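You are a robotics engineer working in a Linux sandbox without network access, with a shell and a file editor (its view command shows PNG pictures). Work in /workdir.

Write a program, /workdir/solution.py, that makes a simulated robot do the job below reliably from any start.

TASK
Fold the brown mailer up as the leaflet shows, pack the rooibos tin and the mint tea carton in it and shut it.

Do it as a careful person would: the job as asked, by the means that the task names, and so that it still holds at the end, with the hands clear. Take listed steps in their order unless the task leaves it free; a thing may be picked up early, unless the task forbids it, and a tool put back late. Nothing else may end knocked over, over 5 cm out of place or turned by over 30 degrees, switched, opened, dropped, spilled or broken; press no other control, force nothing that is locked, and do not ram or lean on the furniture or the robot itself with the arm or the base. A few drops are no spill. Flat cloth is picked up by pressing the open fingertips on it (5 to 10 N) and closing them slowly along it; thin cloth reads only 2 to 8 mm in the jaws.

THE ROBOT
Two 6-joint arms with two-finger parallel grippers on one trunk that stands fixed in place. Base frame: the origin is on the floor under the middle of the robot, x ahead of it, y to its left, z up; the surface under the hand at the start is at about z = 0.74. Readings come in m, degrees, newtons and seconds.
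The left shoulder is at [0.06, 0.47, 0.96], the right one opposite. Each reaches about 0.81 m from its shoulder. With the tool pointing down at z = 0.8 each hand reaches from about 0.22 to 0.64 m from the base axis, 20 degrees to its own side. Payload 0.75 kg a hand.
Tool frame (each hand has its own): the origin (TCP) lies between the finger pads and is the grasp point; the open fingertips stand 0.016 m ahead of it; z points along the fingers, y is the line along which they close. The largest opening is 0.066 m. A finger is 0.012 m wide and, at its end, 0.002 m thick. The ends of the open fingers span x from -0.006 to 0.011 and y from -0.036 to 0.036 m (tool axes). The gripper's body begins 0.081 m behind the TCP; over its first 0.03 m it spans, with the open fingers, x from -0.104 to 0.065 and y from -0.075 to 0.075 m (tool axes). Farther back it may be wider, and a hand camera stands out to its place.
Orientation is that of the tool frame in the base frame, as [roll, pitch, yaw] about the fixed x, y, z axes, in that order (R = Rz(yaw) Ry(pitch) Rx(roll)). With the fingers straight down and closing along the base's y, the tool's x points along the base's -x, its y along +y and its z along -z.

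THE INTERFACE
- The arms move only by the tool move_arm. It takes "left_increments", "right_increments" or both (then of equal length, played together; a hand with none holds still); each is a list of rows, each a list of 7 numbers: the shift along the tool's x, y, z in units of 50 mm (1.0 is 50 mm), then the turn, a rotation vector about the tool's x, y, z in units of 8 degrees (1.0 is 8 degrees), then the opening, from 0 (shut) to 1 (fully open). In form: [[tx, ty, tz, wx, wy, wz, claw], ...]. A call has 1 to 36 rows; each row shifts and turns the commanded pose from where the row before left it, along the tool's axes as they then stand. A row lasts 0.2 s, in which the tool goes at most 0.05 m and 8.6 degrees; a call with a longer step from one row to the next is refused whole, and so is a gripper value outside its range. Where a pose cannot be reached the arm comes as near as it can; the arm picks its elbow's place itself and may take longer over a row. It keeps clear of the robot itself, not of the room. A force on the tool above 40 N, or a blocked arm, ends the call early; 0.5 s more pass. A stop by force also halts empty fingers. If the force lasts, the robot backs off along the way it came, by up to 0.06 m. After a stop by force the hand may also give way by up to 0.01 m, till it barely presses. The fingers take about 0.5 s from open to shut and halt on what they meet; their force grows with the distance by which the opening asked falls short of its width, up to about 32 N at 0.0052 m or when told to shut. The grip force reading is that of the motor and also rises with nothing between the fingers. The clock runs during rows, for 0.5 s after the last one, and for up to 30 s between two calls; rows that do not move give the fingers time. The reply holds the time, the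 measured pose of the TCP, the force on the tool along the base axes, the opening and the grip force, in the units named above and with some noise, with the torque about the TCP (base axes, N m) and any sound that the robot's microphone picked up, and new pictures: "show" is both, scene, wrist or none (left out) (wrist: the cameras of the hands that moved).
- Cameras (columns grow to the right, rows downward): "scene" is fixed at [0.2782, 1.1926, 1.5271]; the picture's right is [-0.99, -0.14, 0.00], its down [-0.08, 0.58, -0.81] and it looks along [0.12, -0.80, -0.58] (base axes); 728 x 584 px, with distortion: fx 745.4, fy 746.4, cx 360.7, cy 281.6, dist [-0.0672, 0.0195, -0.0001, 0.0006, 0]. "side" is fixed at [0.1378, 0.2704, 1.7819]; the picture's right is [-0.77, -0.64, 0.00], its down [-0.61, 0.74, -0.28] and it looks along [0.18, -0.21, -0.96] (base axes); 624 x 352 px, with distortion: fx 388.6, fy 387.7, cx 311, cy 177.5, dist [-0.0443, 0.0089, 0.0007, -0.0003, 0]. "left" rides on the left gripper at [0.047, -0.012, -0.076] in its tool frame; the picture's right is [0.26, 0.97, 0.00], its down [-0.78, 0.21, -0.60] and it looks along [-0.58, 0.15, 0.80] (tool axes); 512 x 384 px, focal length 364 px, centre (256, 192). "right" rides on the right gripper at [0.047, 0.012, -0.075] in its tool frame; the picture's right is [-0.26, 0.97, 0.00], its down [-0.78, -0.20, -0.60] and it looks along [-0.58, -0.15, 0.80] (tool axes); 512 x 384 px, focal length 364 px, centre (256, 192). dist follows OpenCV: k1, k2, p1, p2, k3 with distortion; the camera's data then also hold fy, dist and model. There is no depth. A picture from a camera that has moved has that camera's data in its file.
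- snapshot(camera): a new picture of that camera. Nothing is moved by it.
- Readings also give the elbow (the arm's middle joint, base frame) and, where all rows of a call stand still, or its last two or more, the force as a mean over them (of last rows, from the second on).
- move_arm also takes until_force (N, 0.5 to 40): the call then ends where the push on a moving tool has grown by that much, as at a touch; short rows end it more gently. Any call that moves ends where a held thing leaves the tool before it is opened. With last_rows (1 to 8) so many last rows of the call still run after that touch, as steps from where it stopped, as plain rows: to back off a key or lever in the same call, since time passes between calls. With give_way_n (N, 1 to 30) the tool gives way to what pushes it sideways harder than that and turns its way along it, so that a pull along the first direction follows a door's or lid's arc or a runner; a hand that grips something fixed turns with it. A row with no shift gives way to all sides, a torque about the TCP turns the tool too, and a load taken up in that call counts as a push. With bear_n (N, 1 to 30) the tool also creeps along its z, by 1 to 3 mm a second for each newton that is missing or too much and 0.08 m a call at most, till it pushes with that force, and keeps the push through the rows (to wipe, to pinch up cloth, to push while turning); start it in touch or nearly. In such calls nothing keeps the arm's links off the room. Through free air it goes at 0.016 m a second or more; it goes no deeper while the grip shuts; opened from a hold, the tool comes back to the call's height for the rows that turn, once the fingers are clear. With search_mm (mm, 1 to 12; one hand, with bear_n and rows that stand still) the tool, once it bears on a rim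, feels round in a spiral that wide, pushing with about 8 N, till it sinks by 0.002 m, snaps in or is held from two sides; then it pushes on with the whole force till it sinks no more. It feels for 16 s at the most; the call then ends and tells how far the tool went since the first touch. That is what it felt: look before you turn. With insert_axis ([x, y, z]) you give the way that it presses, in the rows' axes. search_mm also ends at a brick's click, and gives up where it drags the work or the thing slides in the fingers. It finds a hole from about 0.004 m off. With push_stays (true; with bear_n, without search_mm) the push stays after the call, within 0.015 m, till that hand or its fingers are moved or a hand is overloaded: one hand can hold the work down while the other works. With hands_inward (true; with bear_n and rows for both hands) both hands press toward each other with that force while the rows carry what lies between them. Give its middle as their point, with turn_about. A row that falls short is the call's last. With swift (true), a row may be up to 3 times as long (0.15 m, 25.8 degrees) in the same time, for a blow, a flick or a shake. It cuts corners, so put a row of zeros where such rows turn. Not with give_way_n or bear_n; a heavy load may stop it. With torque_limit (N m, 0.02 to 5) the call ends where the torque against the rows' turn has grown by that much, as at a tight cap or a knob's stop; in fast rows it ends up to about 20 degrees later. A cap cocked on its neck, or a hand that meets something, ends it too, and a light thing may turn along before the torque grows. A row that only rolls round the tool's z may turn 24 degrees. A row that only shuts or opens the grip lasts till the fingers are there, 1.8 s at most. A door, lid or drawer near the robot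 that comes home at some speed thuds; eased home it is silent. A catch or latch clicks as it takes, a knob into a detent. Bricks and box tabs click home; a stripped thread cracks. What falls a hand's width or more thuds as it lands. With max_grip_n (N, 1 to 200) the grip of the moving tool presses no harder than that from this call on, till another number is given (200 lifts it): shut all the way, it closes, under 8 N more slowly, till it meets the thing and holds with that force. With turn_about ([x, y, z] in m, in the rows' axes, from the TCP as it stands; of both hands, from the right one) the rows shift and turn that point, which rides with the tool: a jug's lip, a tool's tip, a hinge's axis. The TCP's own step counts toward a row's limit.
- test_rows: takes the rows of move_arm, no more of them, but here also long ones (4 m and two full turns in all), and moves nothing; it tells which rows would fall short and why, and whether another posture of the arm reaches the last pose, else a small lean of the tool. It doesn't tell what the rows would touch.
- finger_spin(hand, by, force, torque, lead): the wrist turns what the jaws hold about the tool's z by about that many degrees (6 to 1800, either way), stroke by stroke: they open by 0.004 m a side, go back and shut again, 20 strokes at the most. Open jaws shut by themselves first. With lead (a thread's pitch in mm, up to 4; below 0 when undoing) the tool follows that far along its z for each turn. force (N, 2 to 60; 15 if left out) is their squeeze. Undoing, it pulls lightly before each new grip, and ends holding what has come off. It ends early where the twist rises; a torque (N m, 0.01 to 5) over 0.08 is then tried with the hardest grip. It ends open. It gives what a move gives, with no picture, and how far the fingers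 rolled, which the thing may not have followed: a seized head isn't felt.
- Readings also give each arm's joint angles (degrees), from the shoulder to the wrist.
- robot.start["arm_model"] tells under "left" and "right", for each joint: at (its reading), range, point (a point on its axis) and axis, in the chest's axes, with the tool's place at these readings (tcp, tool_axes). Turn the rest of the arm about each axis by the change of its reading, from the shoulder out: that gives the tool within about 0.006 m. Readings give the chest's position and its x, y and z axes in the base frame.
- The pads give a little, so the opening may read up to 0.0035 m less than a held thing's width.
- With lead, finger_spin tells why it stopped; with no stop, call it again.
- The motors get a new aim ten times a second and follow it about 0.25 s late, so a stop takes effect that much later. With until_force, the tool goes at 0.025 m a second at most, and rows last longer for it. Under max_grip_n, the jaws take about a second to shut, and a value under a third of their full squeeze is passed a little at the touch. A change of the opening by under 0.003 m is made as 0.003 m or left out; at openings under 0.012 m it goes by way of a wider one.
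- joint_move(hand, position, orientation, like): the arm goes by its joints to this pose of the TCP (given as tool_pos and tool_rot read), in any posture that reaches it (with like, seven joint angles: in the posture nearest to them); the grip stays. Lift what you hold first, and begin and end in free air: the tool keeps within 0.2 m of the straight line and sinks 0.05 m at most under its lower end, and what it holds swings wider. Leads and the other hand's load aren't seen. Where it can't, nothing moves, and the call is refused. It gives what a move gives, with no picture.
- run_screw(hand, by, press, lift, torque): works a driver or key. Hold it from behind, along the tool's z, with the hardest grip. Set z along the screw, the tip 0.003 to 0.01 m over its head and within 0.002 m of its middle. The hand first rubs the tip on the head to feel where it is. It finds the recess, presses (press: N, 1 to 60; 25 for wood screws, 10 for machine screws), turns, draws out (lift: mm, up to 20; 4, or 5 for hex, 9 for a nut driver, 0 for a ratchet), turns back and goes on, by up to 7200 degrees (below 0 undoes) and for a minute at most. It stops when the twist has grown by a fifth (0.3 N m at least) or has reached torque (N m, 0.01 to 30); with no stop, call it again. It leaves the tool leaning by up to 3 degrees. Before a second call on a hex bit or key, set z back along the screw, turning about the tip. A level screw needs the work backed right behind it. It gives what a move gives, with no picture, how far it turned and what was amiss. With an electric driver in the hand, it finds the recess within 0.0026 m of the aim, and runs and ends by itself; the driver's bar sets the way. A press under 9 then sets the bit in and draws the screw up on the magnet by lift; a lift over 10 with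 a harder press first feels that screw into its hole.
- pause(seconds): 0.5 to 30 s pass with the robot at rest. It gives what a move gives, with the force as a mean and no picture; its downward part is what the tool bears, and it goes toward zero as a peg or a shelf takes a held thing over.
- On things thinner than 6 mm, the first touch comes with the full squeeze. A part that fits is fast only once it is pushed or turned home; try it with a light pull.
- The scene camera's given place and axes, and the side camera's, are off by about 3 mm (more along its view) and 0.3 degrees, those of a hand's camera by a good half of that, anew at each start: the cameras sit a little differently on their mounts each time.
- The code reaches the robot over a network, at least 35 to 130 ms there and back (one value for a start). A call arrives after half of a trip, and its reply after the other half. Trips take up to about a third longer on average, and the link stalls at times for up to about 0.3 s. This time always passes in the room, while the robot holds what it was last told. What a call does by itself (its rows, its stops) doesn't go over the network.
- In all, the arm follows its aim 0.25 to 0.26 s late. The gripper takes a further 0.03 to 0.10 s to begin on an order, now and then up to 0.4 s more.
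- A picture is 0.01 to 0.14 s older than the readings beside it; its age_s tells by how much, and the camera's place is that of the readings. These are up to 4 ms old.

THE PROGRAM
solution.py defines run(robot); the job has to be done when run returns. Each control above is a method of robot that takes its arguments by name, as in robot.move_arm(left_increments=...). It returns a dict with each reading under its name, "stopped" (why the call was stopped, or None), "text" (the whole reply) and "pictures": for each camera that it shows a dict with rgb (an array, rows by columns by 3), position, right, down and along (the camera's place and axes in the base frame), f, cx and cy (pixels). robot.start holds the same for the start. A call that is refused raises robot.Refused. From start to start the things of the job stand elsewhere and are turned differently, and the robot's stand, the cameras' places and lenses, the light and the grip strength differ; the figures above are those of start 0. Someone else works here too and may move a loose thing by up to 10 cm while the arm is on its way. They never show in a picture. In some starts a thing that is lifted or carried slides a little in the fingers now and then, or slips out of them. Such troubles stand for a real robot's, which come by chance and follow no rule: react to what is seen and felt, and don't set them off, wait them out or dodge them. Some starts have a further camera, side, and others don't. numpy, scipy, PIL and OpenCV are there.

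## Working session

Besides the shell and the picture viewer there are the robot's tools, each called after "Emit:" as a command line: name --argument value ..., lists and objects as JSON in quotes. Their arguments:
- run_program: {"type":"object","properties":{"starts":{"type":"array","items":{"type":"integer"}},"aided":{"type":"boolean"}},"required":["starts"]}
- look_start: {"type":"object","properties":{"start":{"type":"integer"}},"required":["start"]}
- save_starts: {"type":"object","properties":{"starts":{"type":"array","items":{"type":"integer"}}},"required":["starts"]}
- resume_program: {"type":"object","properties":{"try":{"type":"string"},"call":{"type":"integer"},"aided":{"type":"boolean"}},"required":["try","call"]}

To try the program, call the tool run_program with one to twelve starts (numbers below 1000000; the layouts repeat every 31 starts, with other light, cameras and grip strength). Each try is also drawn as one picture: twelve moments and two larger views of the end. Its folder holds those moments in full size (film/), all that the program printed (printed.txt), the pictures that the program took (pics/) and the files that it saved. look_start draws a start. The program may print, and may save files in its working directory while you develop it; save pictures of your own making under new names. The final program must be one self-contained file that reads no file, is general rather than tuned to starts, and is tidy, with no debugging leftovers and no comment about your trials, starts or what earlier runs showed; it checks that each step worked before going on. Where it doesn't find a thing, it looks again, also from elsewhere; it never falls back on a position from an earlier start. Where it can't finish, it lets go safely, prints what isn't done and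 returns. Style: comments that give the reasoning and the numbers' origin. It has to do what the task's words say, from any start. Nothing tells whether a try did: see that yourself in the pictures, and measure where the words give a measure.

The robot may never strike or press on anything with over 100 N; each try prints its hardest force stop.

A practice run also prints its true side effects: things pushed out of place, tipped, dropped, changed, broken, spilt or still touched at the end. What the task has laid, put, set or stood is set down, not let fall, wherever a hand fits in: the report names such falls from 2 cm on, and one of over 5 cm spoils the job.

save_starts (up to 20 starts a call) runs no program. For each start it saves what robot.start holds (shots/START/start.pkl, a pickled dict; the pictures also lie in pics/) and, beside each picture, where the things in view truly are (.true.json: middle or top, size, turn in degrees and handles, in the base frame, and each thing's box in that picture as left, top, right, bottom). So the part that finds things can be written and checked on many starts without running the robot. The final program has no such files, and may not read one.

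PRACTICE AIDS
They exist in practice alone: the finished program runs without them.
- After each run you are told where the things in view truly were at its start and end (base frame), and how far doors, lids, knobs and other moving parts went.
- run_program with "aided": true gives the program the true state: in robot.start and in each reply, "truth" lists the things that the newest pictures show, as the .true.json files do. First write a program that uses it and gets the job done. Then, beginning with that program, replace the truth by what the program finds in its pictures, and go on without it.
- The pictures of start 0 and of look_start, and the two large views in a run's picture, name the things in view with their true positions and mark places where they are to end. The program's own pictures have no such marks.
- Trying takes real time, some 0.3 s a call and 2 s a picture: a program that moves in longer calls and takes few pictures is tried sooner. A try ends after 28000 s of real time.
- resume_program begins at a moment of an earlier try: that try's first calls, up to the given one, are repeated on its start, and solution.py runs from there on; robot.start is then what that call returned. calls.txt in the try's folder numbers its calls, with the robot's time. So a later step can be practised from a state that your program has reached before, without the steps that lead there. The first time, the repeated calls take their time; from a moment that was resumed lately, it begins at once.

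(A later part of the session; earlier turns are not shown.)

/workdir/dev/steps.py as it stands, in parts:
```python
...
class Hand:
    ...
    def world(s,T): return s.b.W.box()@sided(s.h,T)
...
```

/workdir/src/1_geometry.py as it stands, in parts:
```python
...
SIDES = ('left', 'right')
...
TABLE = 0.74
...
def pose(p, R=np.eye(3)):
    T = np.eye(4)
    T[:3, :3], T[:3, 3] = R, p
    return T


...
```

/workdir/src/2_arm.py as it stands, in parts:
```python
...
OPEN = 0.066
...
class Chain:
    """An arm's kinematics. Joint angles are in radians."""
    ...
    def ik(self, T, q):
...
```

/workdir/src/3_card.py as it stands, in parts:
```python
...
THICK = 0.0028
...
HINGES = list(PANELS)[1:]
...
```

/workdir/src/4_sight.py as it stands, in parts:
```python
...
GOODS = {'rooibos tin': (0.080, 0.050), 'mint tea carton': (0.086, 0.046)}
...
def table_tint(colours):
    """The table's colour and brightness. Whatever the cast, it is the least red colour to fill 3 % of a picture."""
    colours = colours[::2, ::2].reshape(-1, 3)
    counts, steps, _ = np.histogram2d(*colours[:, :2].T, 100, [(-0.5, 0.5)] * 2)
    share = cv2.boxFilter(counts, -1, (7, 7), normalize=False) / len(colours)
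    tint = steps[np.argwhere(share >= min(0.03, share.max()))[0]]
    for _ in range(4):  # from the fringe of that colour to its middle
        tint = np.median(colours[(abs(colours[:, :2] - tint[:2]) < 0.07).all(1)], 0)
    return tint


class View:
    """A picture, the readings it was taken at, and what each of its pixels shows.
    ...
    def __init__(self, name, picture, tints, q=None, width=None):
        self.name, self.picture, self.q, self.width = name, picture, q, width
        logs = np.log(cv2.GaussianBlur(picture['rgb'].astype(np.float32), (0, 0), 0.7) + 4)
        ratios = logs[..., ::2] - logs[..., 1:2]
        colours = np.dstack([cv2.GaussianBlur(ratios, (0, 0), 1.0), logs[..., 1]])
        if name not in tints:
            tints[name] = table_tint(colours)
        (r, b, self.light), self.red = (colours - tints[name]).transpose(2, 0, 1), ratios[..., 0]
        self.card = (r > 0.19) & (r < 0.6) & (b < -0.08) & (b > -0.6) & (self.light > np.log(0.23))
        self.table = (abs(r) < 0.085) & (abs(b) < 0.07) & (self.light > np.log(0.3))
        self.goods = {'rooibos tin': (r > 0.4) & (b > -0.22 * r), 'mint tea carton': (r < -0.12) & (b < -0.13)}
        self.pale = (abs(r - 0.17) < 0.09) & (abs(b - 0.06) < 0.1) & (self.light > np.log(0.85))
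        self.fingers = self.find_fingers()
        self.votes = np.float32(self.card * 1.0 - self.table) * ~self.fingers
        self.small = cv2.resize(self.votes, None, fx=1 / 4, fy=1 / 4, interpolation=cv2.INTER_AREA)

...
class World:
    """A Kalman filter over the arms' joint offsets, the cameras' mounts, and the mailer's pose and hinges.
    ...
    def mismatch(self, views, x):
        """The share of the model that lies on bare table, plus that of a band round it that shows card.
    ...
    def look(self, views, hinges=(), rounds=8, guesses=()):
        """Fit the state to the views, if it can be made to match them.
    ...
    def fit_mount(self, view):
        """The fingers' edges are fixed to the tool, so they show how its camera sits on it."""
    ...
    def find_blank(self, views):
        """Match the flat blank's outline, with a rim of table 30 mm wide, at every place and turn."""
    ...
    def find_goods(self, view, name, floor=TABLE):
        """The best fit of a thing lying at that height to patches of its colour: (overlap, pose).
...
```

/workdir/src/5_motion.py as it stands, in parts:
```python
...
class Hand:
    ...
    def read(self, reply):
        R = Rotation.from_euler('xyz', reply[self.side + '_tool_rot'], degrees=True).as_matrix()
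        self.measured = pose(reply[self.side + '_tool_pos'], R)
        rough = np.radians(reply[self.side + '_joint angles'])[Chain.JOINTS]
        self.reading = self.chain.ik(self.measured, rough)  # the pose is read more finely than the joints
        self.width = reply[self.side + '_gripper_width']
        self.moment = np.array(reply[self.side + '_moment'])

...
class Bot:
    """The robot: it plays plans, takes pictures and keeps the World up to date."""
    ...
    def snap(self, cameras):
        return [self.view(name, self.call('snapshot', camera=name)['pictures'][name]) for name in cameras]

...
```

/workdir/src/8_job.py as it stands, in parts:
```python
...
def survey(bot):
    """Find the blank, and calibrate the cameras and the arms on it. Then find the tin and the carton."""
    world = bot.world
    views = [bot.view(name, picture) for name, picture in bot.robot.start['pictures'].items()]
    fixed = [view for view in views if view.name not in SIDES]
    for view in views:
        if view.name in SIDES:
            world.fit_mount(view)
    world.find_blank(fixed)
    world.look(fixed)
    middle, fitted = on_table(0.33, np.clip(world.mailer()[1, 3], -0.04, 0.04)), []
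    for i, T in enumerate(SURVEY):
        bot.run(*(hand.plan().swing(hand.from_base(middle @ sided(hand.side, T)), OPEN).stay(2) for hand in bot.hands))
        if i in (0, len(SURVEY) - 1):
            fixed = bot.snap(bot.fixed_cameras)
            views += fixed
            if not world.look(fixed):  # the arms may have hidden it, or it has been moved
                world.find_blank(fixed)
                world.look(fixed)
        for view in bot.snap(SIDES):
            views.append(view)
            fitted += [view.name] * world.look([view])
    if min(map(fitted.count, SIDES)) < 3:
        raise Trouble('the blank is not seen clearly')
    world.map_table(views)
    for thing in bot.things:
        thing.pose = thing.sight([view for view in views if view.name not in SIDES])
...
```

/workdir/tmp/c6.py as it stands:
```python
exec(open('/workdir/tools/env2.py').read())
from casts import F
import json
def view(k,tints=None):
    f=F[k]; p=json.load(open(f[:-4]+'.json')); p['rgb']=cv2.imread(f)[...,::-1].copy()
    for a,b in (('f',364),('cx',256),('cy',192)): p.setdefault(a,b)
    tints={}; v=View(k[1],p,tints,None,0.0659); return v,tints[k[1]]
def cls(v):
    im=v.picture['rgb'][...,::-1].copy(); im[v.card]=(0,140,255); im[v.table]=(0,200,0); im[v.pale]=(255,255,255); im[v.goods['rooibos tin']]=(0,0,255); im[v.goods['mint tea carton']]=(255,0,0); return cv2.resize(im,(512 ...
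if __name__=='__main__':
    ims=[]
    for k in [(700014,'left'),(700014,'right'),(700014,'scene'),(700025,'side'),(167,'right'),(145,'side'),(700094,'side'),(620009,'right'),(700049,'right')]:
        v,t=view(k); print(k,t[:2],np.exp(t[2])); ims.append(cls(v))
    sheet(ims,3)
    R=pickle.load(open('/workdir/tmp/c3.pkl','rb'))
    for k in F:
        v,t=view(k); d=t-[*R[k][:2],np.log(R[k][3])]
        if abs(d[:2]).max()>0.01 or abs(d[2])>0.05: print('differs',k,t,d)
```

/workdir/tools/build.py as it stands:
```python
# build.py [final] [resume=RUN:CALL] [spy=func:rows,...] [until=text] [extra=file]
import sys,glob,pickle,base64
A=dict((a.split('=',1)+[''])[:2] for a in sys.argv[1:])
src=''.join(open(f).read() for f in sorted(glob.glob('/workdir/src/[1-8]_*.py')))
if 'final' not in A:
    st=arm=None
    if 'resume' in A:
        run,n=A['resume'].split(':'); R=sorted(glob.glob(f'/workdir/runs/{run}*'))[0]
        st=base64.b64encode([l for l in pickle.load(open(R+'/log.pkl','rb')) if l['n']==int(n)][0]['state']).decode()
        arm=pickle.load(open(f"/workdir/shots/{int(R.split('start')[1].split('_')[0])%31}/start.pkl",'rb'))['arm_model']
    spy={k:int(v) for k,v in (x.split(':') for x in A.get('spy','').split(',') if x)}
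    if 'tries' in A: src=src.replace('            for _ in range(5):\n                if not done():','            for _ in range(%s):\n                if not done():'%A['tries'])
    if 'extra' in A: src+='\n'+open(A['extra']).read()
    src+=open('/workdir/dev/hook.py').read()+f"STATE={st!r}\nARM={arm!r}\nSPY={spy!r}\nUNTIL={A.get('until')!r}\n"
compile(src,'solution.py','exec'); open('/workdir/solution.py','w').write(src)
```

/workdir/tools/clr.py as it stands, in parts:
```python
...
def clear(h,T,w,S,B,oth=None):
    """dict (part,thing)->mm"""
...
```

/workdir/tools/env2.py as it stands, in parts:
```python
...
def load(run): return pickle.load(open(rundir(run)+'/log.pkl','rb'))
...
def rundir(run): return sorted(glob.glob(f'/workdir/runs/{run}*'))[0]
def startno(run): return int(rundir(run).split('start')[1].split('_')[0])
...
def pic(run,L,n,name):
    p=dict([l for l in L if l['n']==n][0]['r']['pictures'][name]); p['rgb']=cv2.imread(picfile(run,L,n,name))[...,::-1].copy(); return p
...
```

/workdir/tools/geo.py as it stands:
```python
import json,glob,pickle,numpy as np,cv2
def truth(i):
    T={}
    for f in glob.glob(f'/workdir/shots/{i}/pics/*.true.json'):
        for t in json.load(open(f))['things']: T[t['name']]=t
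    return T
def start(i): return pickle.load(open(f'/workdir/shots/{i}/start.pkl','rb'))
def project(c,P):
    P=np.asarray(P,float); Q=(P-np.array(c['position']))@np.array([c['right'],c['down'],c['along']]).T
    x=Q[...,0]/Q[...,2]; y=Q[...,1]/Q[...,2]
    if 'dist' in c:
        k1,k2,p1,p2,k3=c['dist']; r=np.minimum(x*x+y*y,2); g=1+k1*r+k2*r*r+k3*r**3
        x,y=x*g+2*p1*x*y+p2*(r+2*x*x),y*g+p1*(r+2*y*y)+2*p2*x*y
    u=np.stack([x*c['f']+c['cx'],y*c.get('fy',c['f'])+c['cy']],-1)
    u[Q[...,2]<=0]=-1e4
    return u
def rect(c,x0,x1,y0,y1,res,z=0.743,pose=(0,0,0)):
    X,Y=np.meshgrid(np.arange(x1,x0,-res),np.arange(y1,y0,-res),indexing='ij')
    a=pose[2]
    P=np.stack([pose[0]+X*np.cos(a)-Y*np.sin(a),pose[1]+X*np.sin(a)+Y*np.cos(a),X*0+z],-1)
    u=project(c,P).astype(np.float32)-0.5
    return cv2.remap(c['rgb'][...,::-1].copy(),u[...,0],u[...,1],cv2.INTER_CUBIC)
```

View /workdir/tmp/v.png

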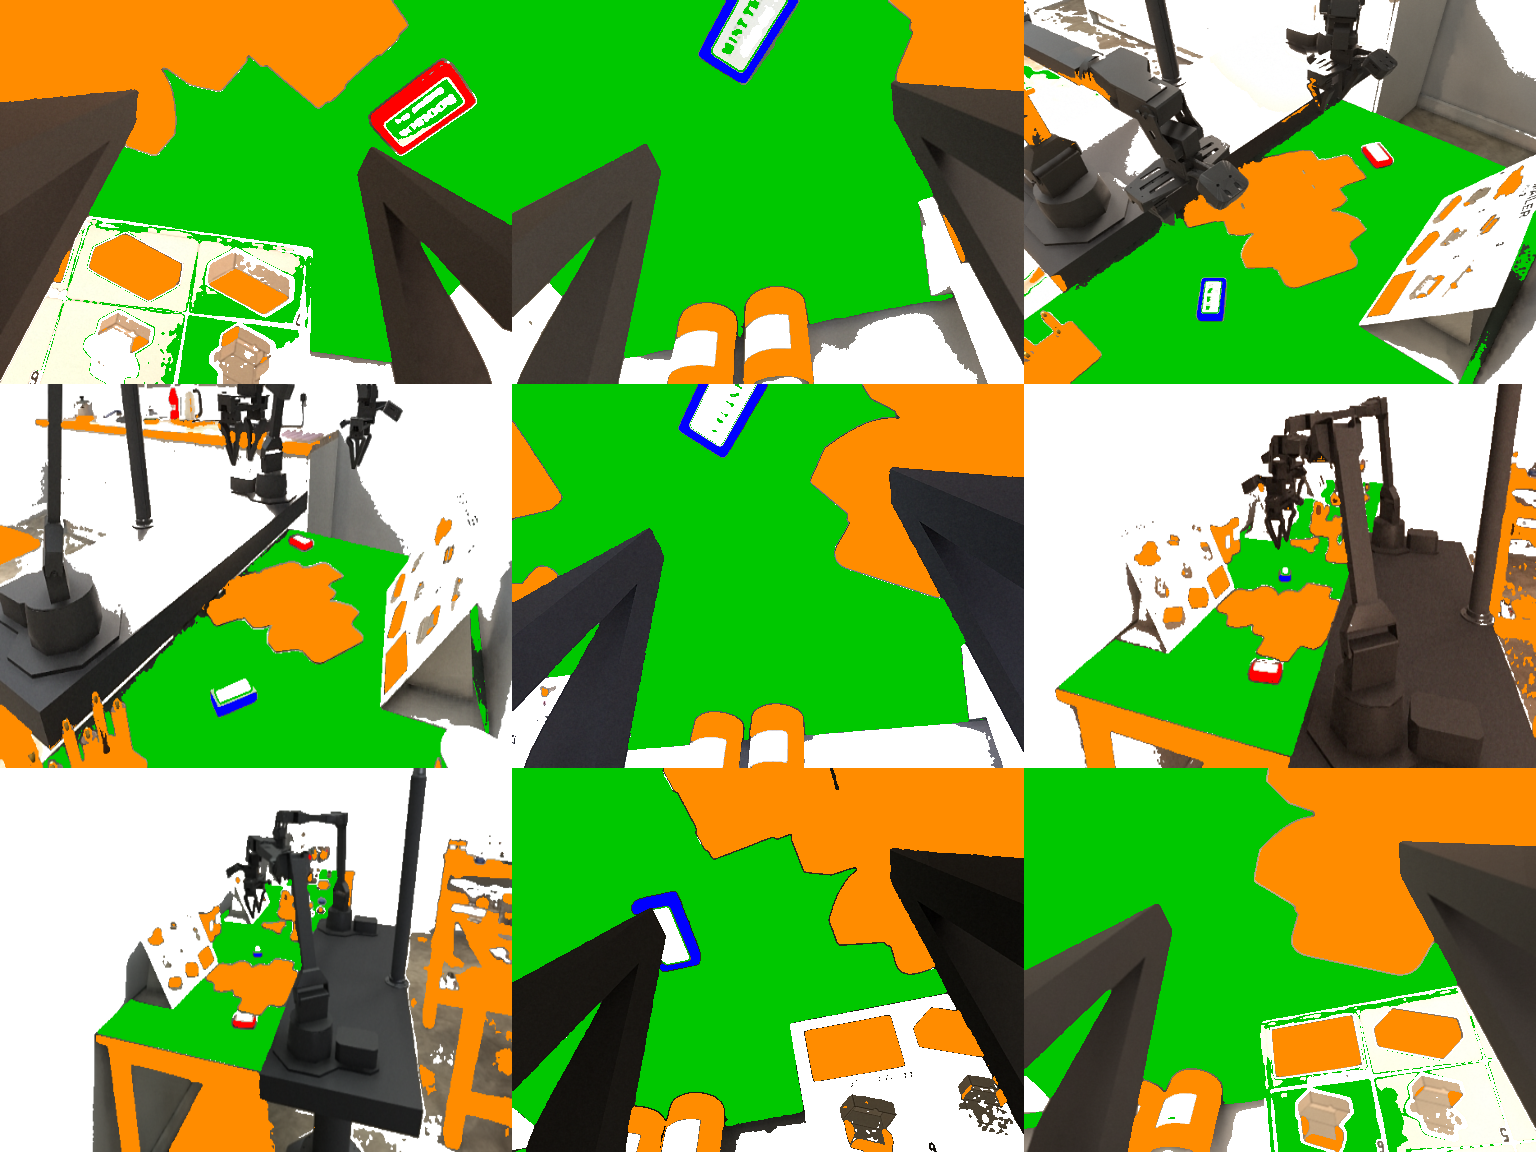

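```bash
cd /workdir && python3 - <<'E'
import sys; sys.path.insert(0,'tools'); from ed import *
sub('src/4_sight.py',
('''    colours = colours[::2, ::2].reshape(-1, 3)
''',''),
('''        if name not in tints:
            tints[name] = table_tint(colours)
''','''        white = logs[..., 1] > np.log(245)  # clipped, and so without a true colour
        if name not in tints:
            tints[name] = table_tint(colours[~white])
'''),
('(self.light > np.log(0.3))\n','(self.light > np.log(0.3)) & ~white\n'),
('(self.light > np.log(0.85))','(self.light > np.log(0.85)) | white'),
('(abs(r - 0.17) < 0.09) & (abs(b - 0.06) < 0.1) & (self.light > np.log(0.85)) | white','((abs(r - 0.17) < 0.09) & (abs(b - 0.06) < 0.1) & (self.light > np.log(0.85))) | white'))
E
sed -n 64,108p src/4_sight.py
cat > tools/startcheck.py <<'E'
# startcheck.py SRC_DIR OUT : blank, goods and mounts from the saved start pictures
import sys,glob,pickle,time,json
sys.path.insert(0,'/workdir/tools')
for f in sorted(glob.glob(f'/workdir/{sys.argv[1]}/[1-8]_*.py')): exec(compile(open(f).read(),f,'exec'))
from geo import truth,start
cv2.setNumThreads(1)
out={}
for n in sorted(int(d.split('/')[-1]) for d in glob.glob('/workdir/shots/*')):
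    S=start(n); T=truth(n)
    class R: start=S
    bot=Bot(R); W=bot.world; t=time.process_time()
    V=[bot.view(k,p) for k,p in S['pictures'].items()]; tv=time.process_time()-t; fixed=[v for v in V if v.name not in SIDES]
    for v in V:
        if v.name in SIDES: W.fit_mount(v)
    mounts=np.r_[W.x[6:12],W.x[18:24]]
    W.find_blank(fixed); ok=W.look(fixed); m=T['brown mailer']
    e=[*(W.x[36:38]-m['centre'][:2])*1e3,(np.degrees(W.x[38])-m['yaw']-90+180)%360-180]
    g={}
    for name in GOODS:
        for v in V:
            o,P=W.find_goods(v,name)
            g[name[:4],v.name]=(o,None if P is None or name not in T else np.linalg.norm(P[:2,3]-T[name]['centre'][:2])*1e3)
    out[n]=dict(ok=ok,e=e,mis=W.mismatch(fixed,W.x),g=g,mounts=mounts,tv=tv)
pickle.dump(out,open(sys.argv[2],'wb'))
E
export OMP_NUM_THREADS=1 OPENBLAS_NUM_THREADS=1; (timeout 560 python3 tools/startcheck.py keep/src_102 tmp/sc_old.pkl & timeout 560 python3 tools/startcheck.py src tmp/sc_new.pkl; wait); ls -la tmp/sc_*
```

```text
def normals_of(tangents):
    return np.c_[tangents[:, 1], -tangents[:, 0]] / (np.linalg.norm(tangents, axis=1)[:, None] + 1e-12)


def table_tint(colours):
    """The table's colour and brightness. Whatever the cast, it is the least red colour to fill 3 % of a picture."""
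    counts, steps, _ = np.histogram2d(*colours[:, :2].T, 100, [(-0.5, 0.5)] * 2)
    share = cv2.boxFilter(counts, -1, (7, 7), normalize=False) / len(colours)
    tint = steps[np.argwhere(share >= min(0.03, share.max()))[0]]
    for _ in range(4):  # from the fringe of that colour to its middle
        tint = np.median(colours[(abs(colours[:, :2] - tint[:2]) < 0.07).all(1)], 0)
    return tint


class View:
    """A picture, the readings it was taken at, and what each of its pixels shows.

    Colours are log(red / green) and log(blue / green) less those of the green table, which takes out
    both shade and the camera's cast. The card then lies near (0.3, -0.17), the tin near (0.8, -0.05),
    the carton near (-0.35, -0.37) and their pale labels near (0.16, 0.05). Light is log(green) less the table's.
    """

    def __init__(self, name, picture, tints, q=None, width=None):
        self.name, self.picture, self.q, self.width = name, picture, q, width
        logs = np.log(cv2.GaussianBlur(picture['rgb'].astype(np.float32), (0, 0), 0.7) + 4)
        ratios = logs[..., ::2] - logs[..., 1:2]
        colours = np.dstack([cv2.GaussianBlur(ratios, (0, 0), 1.0), logs[..., 1]])
        white = logs[..., 1] > np.log(245)  # clipped, and so without a true colour
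        if name not in tints:
            tints[name] = table_tint(colours[~white])
        (r, b, self.light), self.red = (colours - tints[name]).transpose(2, 0, 1), ratios[..., 0]
        self.card = (r > 0.19) & (r < 0.6) & (b < -0.08) & (b > -0.6) & (self.light > np.log(0.23))
        self.table = (abs(r) < 0.085) & (abs(b) < 0.07) & (self.light > np.log(0.3)) & ~white
        self.goods = {'rooibos tin': (r > 0.4) & (b > -0.22 * r), 'mint tea carton': (r < -0.12) & (b < -0.13)}
        self.pale = ((abs(r - 0.17) < 0.09) & (abs(b - 0.06) < 0.1) & (self.light > np.log(0.85))) | white
        self.fingers = self.find_fingers()
        self.votes = np.float32(self.card * 1.0 - self.table) * ~self.fingers
        self.small = cv2.resize(self.votes, None, fx=1 / 4, fy=1 / 4, interpolation=cv2.INTER_AREA)

    def find_fingers(self):
        """Where a hand camera's own fingers are, with a margin of 8 pixels."""
        mask = np.zeros(self.light.shape, np.uint8)
        if self.name in SIDES:
            finger = np.vstack([FINGER_EDGES.reshape(-1, 3), FINGER_ROOT]) - (OPEN - self.width) / 2 * Y
            for k in (1, -1):
-rw-r--r-- 1 agent agent 92779 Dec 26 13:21 tmp/sc_new.pkl
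-rw-r--r-- 1 agent agent 92779 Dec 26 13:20 tmp/sc_old.pkl
```

```bash
cd /workdir; cat > tmp/c7.py <<'E'
import pickle,numpy as np
np.set_printoptions(precision=2,suppress=True,linewidth=200)
O,N=(pickle.load(open(f'/workdir/tmp/sc_{k}.pkl','rb')) for k in ('old','new'))
for nm,D in (('old',O),('new',N)):
    E=np.array([d['e'] for d in D.values()]); print(nm,len(D),'not ok',[n for n,d in D.items() if not d['ok']],'err p50/95/100',np.percentile(abs(E),[50,95,100],axis=0).tolist(),'mis',np.percentile([d['mis'] for d in D.values()],[50,95,100]),'tv',np.mean([d['tv'] for d in D.values()]))
    print('  big',[(n,np.round(d['e'],1).tolist(),round(d['mis'],2)) for n,d in D.items() if max(map(abs,d['e']))>15])
    for th in ('rooi','mint'):
        for cam in ('scene','side','left','right'):
            G=[(n,*d['g'][th,cam]) for n,d in D.items() if (th,cam) in d['g']]
            f=[(n,o,e) for n,o,e in G if o>.45 and e is not None]
            print('  ',th,cam,'found',len(f),'median overlap %.2f'%np.median([o for _,o,_ in f] or [0]),'wrong',[(n,round(o,2),round(e)) for n,o,e in f if e>(30 if cam in('scene','side') else 70)])
print('mount diffs',np.percentile([abs(O[n]['mounts']-N[n]['mounts']).max()*1e3 for n in O],[50,95,100]))
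E
python3 tmp/c7.py
```

```text
old 151 not ok [] err p50/95/100 [[1.5689681598319294, 1.5559569569458254, 0.18439067539222265], [4.174348343011392, 3.8948719364246536, 0.49905420926582167], [6.138969978971398, 4.866750161369643, 0.623468019085891]] mis [0. 0. 0.] tv 0.03622814519867651
  big []
   rooi scene found 144 median overlap 0.94 wrong []
   rooi side found 142 median overlap 0.86 wrong []
   rooi left found 116 median overlap 0.96 wrong []
   rooi right found 0 median overlap 0.00 wrong []
   mint scene found 130 median overlap 0.96 wrong [(700084, np.float64(0.47), 35), (700104, np.float64(0.48), 33)]
   mint side found 138 median overlap 0.88 wrong []
   mint left found 0 median overlap 0.00 wrong []
   mint right found 132 median overlap 0.97 wrong []
new 151 not ok [] err p50/95/100 [[1.568971909198802, 1.5559539532333106, 0.18439079234346423], [4.174348281402674, 3.8948707475975404, 0.4983135378529795], [6.138970547659051, 4.866751060217334, 0.6234677923710592]] mis [0. 0. 0.] tv 0.21043907818543087
  big []
   rooi scene found 144 median overlap 0.95 wrong []
   rooi side found 142 median overlap 0.86 wrong []
   rooi left found 116 median overlap 0.96 wrong []
   rooi right found 0 median overlap 0.00 wrong []
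   mint scene found 132 median overlap 0.95 wrong [(700084, np.float64(0.47), 35), (700104, np.float64(0.48), 33)]
   mint side found 138 median overlap 0.88 wrong []
   mint left found 0 median overlap 0.00 wrong []
   mint right found 132 median overlap 0.97 wrong []
mount diffs [0.   0.04 0.08]
```

```bash
cd /workdir && python3 - <<'E'
import sys; sys.path.insert(0,'tools'); from ed import *
sub('src/4_sight.py',
('''    """The table's colour and brightness. Whatever the cast, it is the least red colour to fill 3 % of a picture."""
    counts, steps, _ = np.histogram2d(*colours[:, :2].T, 100, [(-0.5, 0.5)] * 2)
''','''    """The table's colour and brightness in a picture.

    Whatever the cast, it is the least red of the muted colours that fill 3 % of the picture or more.
    """
    counts, steps, _ = np.histogram2d(*colours[:, :2].T, 70, [(-0.35, 0.35)] * 2)
'''))
sub('src/8_job.py',
('''    views = [bot.view(name, picture) for name, picture in bot.robot.start['pictures'].items()]
    fixed = [view for view in views if view.name not in SIDES]
    for view in views:
        if view.name in SIDES:
            world.fit_mount(view)
''','''    fixed = bot.snap(bot.fixed_cameras)
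    views = fixed + bot.snap(SIDES)
    for view in views[-2:]:
        world.fit_mount(view)
'''))
E
grep -n "\.view(" src/*.py dev/hook.py tools/dry*.py; cat > tmp/c8.py <<'E'
import glob,pickle,collections
C=collections.Counter()
for R in sorted(glob.glob('/workdir/runs/09[4568]_*')+glob.glob('/workdir/runs/10[01]_*')):
    try: L=pickle.load(open(R+'/log.pkl','rb'))
    except Exception: continue
    f={'left':[],'right':[]}
    for l in L[:30]:
        for lk in l.get('looks',[]):
            if len(lk['views'])==1 and lk['views'][0][0] in f: f[lk['views'][0][0]].append(int(lk['ok']))
    if f['left']:
        C[min(map(sum,f.values()))]+=1
        if min(map(sum,f.values()))<6: print(R.split('/')[-1],f)
print(C)
E
python3 tmp/c8.py
```

```text
src/5_motion.py:262:        return [self.view(name, self.call('snapshot', camera=name)['pictures'][name]) for name in cameras]
tools/dry2.py:42:    bot.world.map_table([bot.view(n,p) for n,p in bot.robot.start['pictures'].items()])
Counter({6: 43})
```

```bash
cd /workdir && cat > tools/stress.py <<'E'
# stress.py RUN case,... : replay the logged looks with altered pictures
exec(open('/workdir/tools/env2.py').read())
cv2.setNumThreads(1)
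run=sys.argv[1]; L=load(run); S=start(startno(run)%31)
CASES=dict(same=([1,1,1],0,0),blue=([.85,1,1.25],0,0),warm=([1.25,1,.82],0,0),dark=([.38]*3,0,1.5),bright=([1.55]*3,0,0),blur=([1,1,1],1.6,0),grain=([1,1,1],0,6),green=([.85,1,.85],0,0))
def alter(p,case):
    g,s,n=CASES[case]; im=p['rgb']*np.float32(g)
    if s: im=cv2.GaussianBlur(im,(0,0),s)
    if n: im=im+np.random.default_rng(0).normal(0,n,im.shape)
    return {**p,'rgb':np.uint8(np.clip(np.round(im),0,255))}
def first(name):
    return {**S['pictures'][name],'rgb':cv2.imread(rundir(run)+f'/pics/000_{name}.png')[...,::-1].copy()}
for case in sys.argv[2].split(','):
    tints={}
    for name in ('left','right','scene','side'): View(name,alter(first(name),case),tints,None,OPEN)
    n=bad=0; worst=np.zeros(2); notes=[]
    for l in L:
        for lk in l.get('looks',[]):
            if not lk['ok'] or any(m==0 for *_,m in lk['views']): continue
            W=World(S); W.x,W.P=lk['before'][0].copy(),lk['before'][1].copy(); W.clear=np.unpackbits(lk['clear'])[:W.clear.size].reshape(W.clear.shape)>0
            V=[View(name,alter(pic(run,L,m,name),case),tints,q,w) for name,q,w,m in lk['views']]
            ok=W.look(V,lk['hinges'],lk['rounds'],lk['guesses']); d=W.x-lk['after']; n+=1
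            e=np.array([abs(d[36:38]).max()*1e3,np.degrees(abs(d[39:]).max())])
            if not ok or e[0]>2 or e[1]>6: notes.append((l['n'],ok,*e.round(1).tolist(),HINGES[abs(d[39:]).argmax()]))
            if ok: worst=np.maximum(worst,e)
    G=[]
    for l in L:
        if l['control']=='snapshot' and {'locate','take','look_in'}&set(l['tag'].split('<')[:1]):
            name=next(iter(l['r']['pictures'])); r=[m for m in L if m['n']<l['n'] and m['control']!='snapshot'][-1]['r']
            W=World(S); W.x=l['x']; q=W.chain[name].ik(pose(r[name+'_tool_pos'],Rotation.from_euler('xyz',r[name+'_tool_rot'],degrees=True).as_matrix()),np.radians(r[name+'_joint angles'])[Chain.JOINTS])
            v=View(name,alter(pic(run,L,l['n'],name),case),tints,q,r[name+'_gripper_width'])
            G.append('/'.join('%.2f'%W.find_goods(v,g,TABLE+THICK*('look_in' in l['tag']))[0] for g in GOODS))
    print(run,case,n,'looks; worst',worst.round(1),notes,'goods',*G,flush=True)
E
ls runs | grep ^101; export OMP_NUM_THREADS=1 OPENBLAS_NUM_THREADS=1; R=$(ls runs | grep ^101 | head -1); (timeout 570 python3 tools/stress.py $R same,blue,warm,dark > tmp/st1.txt 2>&1 & timeout 570 python3 tools/stress.py $R bright,blur,grain,green > tmp/st2.txt 2>&1; wait); cat tmp/st1.txt tmp/st2.txt
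```

```text
101_start102
101_start120
101_start127
101_start158
101_start31010
101_start620008
101_start620012
101_start620014
101_start620015
101_start620019
101_start102 same 47 looks; worst [0.5 1.7] [] goods 0.97/0.00 0.98/0.00 0.98/0.00 0.00/0.98 0.00/0.98 0.00/0.99 0.97/0.00 0.97/0.00 0.96/0.00 0.00/0.98 0.00/0.99 0.91/0.84
101_start102 blue 47 looks; worst [0.5 3.1] [] goods 0.97/0.00 0.98/0.00 0.98/0.00 0.00/0.98 0.00/0.98 0.00/0.99 0.97/0.00 0.97/0.00 0.95/0.00 0.00/0.98 0.00/0.99 0.90/0.84
101_start102 warm 47 looks; worst [0.5 3. ] [] goods 0.97/0.00 0.98/0.00 0.98/0.00 0.00/0.98 0.00/0.98 0.00/0.99 0.97/0.00 0.97/0.00 0.96/0.00 0.00/0.98 0.00/0.99 0.93/0.84
101_start102 dark 47 looks; worst [0.6 3. ] [] goods 0.97/0.00 0.98/0.00 0.98/0.00 0.00/0.98 0.00/0.98 0.00/0.99 0.96/0.00 0.98/0.00 0.96/0.00 0.00/0.98 0.00/0.99 0.96/0.84
101_start102 bright 47 looks; worst [0.8 5.5] [] goods 0.97/0.00 0.98/0.00 0.98/0.00 0.00/0.97 0.00/0.98 0.00/0.99 0.97/0.00 0.97/0.00 0.96/0.00 0.00/0.98 0.00/0.99 0.91/0.90
101_start102 blur 47 looks; worst [0.8 6.9] [(197, True, 0.5, 6.9, 'right top')] goods 0.98/0.00 0.98/0.00 0.99/0.00 0.00/0.97 0.00/0.97 0.00/0.98 0.97/0.00 0.98/0.00 0.96/0.00 0.00/0.98 0.00/0.99 0.92/0.84
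101_start102 grain 47 looks; worst [1.3 4.7] [] goods 0.97/0.00 0.98/0.00 0.98/0.00 0.00/0.97 0.00/0.97 0.00/0.99 0.97/0.00 0.97/0.00 0.94/0.00 0.00/0.97 0.00/0.99 0.96/0.90
101_start102 green 47 looks; worst [0.5 1.7] [] goods 0.97/0.00 0.98/0.00 0.98/0.00 0.00/0.98 0.00/0.98 0.00/0.99 0.97/0.00 0.97/0.00 0.96/0.00 0.00/0.99 0.00/0.99 0.93/0.84
```

```bash
cd /workdir && export OMP_NUM_THREADS=1 OPENBLAS_NUM_THREADS=1; R=101_start620014; (timeout 570 python3 tools/stress.py $R blue,warm,dark > tmp/st1.txt 2>&1 & timeout 570 python3 tools/stress.py $R bright,blur,grain > tmp/st2.txt 2>&1; wait); cat tmp/st1.txt tmp/st2.txt; cat tools/proof.py; python3 tools/proof.py 102
```

```text
101_start620014 blue 47 looks; worst [1.  5.9] [(5, False, 1.2, 0.0, 'tuck'), (8, False, 0.6, 0.0, 'lid'), (11, False, 0.3, 0.0, 'tuck'), (14, False, 0.7, 0.0, 'back'), (17, False, 0.3, 0.0, 'back'), (22, False, 1.3, 0.0, 'back'), (181, False, 3.3, 3.5, 'right front ear')] goods 0.98/0.00 0.00/0.97 0.00/0.97 0.00/0.98 0.97/0.00 0.98/0.00 0.89/0.00 0.00/0.97 0.00/0.99 0.84/0.85
101_start620014 warm 47 looks; worst [0.3 1.4] [] goods 0.98/0.00 0.00/0.97 0.00/0.98 0.00/0.98 0.97/0.00 0.98/0.00 0.93/0.00 0.00/0.98 0.00/0.99 0.96/0.92
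101_start620014 dark 47 looks; worst [0.5 2.6] [] goods 0.98/0.00 0.00/0.97 0.00/0.98 0.00/0.99 0.97/0.00 0.97/0.00 0.97/0.00 0.00/0.98 0.00/0.99 0.98/0.92
101_start620014 bright 47 looks; worst [0.3 1.4] [] goods 0.98/0.00 0.00/0.97 0.00/0.98 0.00/0.98 0.97/0.00 0.98/0.00 0.90/0.00 0.00/0.98 0.00/0.99 0.93/0.93
101_start620014 blur 47 looks; worst [1.  3.7] [] goods 0.99/0.00 0.00/0.95 0.00/0.97 0.00/0.98 0.98/0.00 0.98/0.00 0.91/0.00 0.00/0.97 0.00/0.98 0.95/0.92
101_start620014 grain 47 looks; worst [0.6 1.2] [] goods 0.98/0.00 0.00/0.97 0.00/0.97 0.00/0.98 0.97/0.00 0.98/0.00 0.90/0.00 0.00/0.97 0.00/0.99 0.91/0.93
"""python3 tools/proof.py RUNPREFIX: per try, the last look into the tray and the last hand picture."""
import sys, glob, json, os
import numpy as np
from PIL import Image, ImageDraw
runs = sorted(glob.glob(f'runs/{sys.argv[1]}_start*'))
W, H = 256, 192
sheet = Image.new('RGB', (W * 6, H * ((len(runs) + 2) // 3)))
for i, d in enumerate(runs):
    best = None
    for j in sorted(glob.glob(d + '/pics/*_left.json') + glob.glob(d + '/pics/*_right.json')):
        c = json.load(open(j)); c = c.get('camera', c)
        p = c.get('position')
        if p and abs(p[1]) < 0.1 and 0.93 < p[2] < 1.03 and int(os.path.basename(j)[:3]) > 150:
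            best = j
    last = sorted(glob.glob(d + '/pics/*_left.png'))[-1]
    for k, f in enumerate((best and best[:-5] + '.png', last)):
        if f:
            im = Image.open(f).convert('RGB').resize((W, H))
            ImageDraw.Draw(im).text((3, 3), d[-3:] + ' ' + os.path.basename(f)[:-4], fill='yellow')
            sheet.paste(im, ((i % 3) * 2 * W + k * W, (i // 3) * H))
sheet.save('tmp/v.png')
```

View /workdir/tmp/v.png

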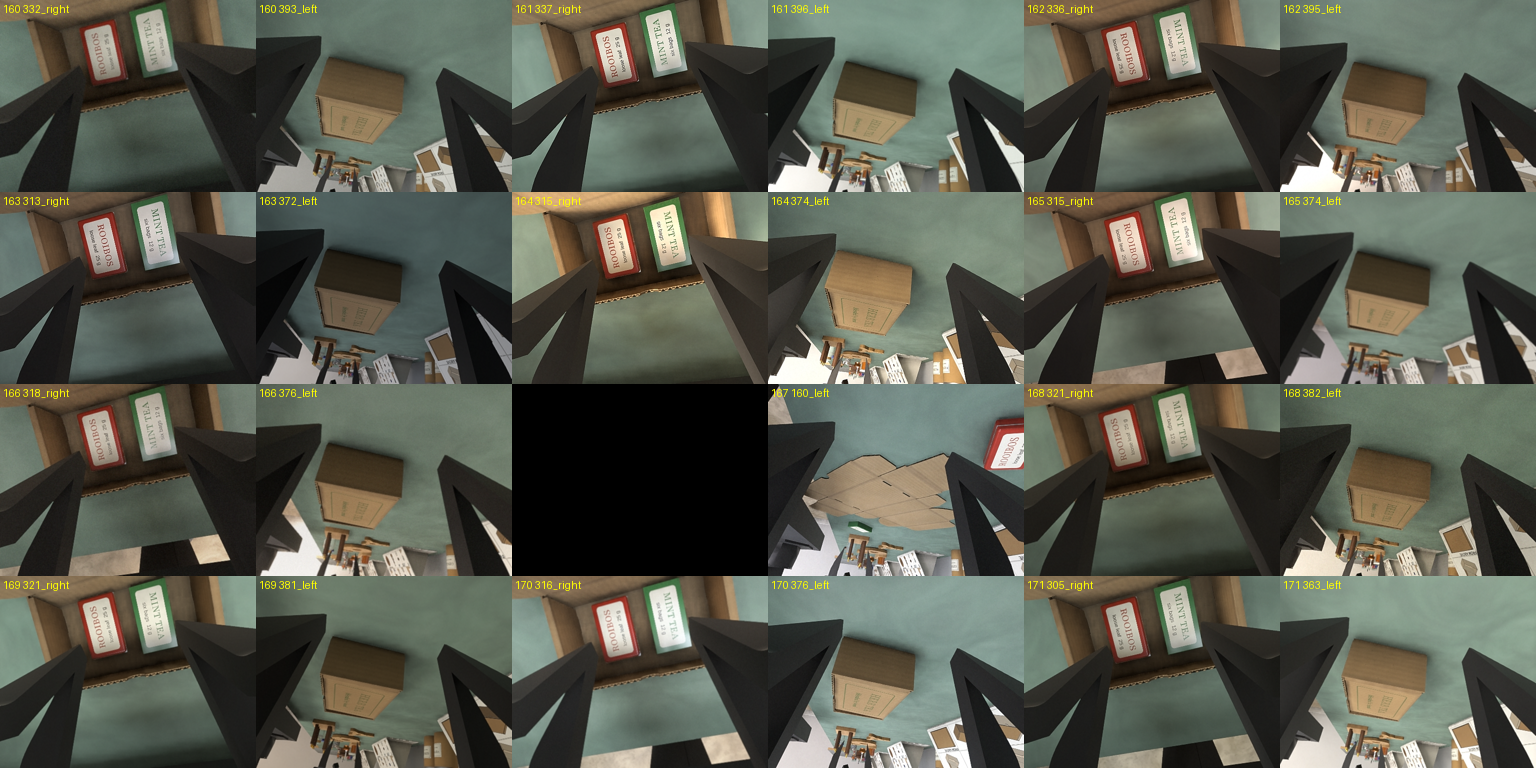

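```bash
cd /workdir && python3 - <<'E'
import pickle,sys
R=pickle.load(open('tmp/c3.pkl','rb')); print({k:[round(float(x),2) for x in v[:2]] for k,v in R.items() if k[0]==620014})
sys.path.insert(0,'tools'); from ed import *
sub('src/4_sight.py',("70, [(-0.35, 0.35)] * 2)","100, [(-0.5, 0.5)] * 2)"),("it is the least red of the muted colours that fill 3 % of the picture or more.","it is the least red of the colours that fill 3 % of the picture. (From the hands'\n    starting height the carton, which is greener still, fills half of that at most.)"))
E
sed -n 66,82p src/4_sight.py; export OMP_NUM_THREADS=1 OPENBLAS_NUM_THREADS=1; (timeout 570 python3 tools/stress.py 101_start620014 blue,green > tmp/st1.txt 2>&1 & (python3 tmp/c6.py; timeout 400 python3 tools/stress.py 101_start120 blue,warm) > tmp/st2.txt 2>&1; wait); cat tmp/st1.txt tmp/st2.txt
```

```text
{(620014, 'left'): [-0.16, -0.12], (620014, 'right'): [-0.27, -0.06], (620014, 'scene'): [-0.17, -0.13], (620014, 'side'): [-0.16, -0.12]}


def table_tint(colours):
    """The table's colour and brightness in a picture.

    Whatever the cast, it is the least red of the colours that fill 3 % of the picture. (From the hands'
    starting height the carton, which is greener still, fills half of that at most.)
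    """
    counts, steps, _ = np.histogram2d(*colours[:, :2].T, 100, [(-0.5, 0.5)] * 2)
    share = cv2.boxFilter(counts, -1, (7, 7), normalize=False) / len(colours)
    tint = steps[np.argwhere(share >= min(0.03, share.max()))[0]]
    for _ in range(4):  # from the fringe of that colour to its middle
        tint = np.median(colours[(abs(colours[:, :2] - tint[:2]) < 0.07).all(1)], 0)
    return tint


class View:
101_start620014 blue 47 looks; worst [0.3 1.4] [] goods 0.98/0.00 0.00/0.97 0.00/0.98 0.00/0.98 0.97/0.00 0.98/0.00 0.89/0.00 0.00/0.98 0.00/0.98 0.92/0.92
101_start620014 green 47 looks; worst [0.3 1.4] [] goods 0.98/0.00 0.00/0.97 0.00/0.98 0.00/0.99 0.97/0.00 0.98/0.00 0.93/0.00 0.00/0.98 0.00/0.99 0.96/0.92
(700014, 'left') [-0.006 -0.197] 151.79053
(700014, 'right') [-0.083 -0.147] 151.9879
(700014, 'scene') [-0.07  -0.143] 154.7571
(700025, 'side') [-0.113 -0.093] 160.9857
(167, 'right') [-0.165  0.04 ] 136.63898
(145, 'side') [ 0.044 -0.232] 108.62396
(700094, 'side') [-0.169 -0.122] 123.58201
(620009, 'right') [-0.106 -0.202] 59.7383
(700049, 'right') [-0.052 -0.163] 187.71436
differs (700008, 'side') [-0.135 -0.128  4.656] [ 0.    -0.001 -0.056]
101_start120 blue 48 looks; worst [0.8 3.3] [] goods 0.98/0.00 0.98/0.00 0.99/0.00 0.00/0.98 0.00/0.98 0.00/0.95 0.98/0.00 0.99/0.00 0.92/0.00 0.00/0.99 0.00/0.99 0.89/0.87
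101_start120 warm 48 looks; worst [0.8 3.2] [] goods 0.98/0.00 0.98/0.00 0.99/0.00 0.00/0.97 0.00/0.97 0.00/0.95 0.98/0.00 0.99/0.00 0.95/0.00 0.00/0.99 0.00/0.99 0.94/0.88
```

```bash
cd /workdir && awk 'length>120' src/*.py; python3 tools/build.py && python3 -m pyflakes solution.py 2>/dev/null | head
```

```text
(no output)
```

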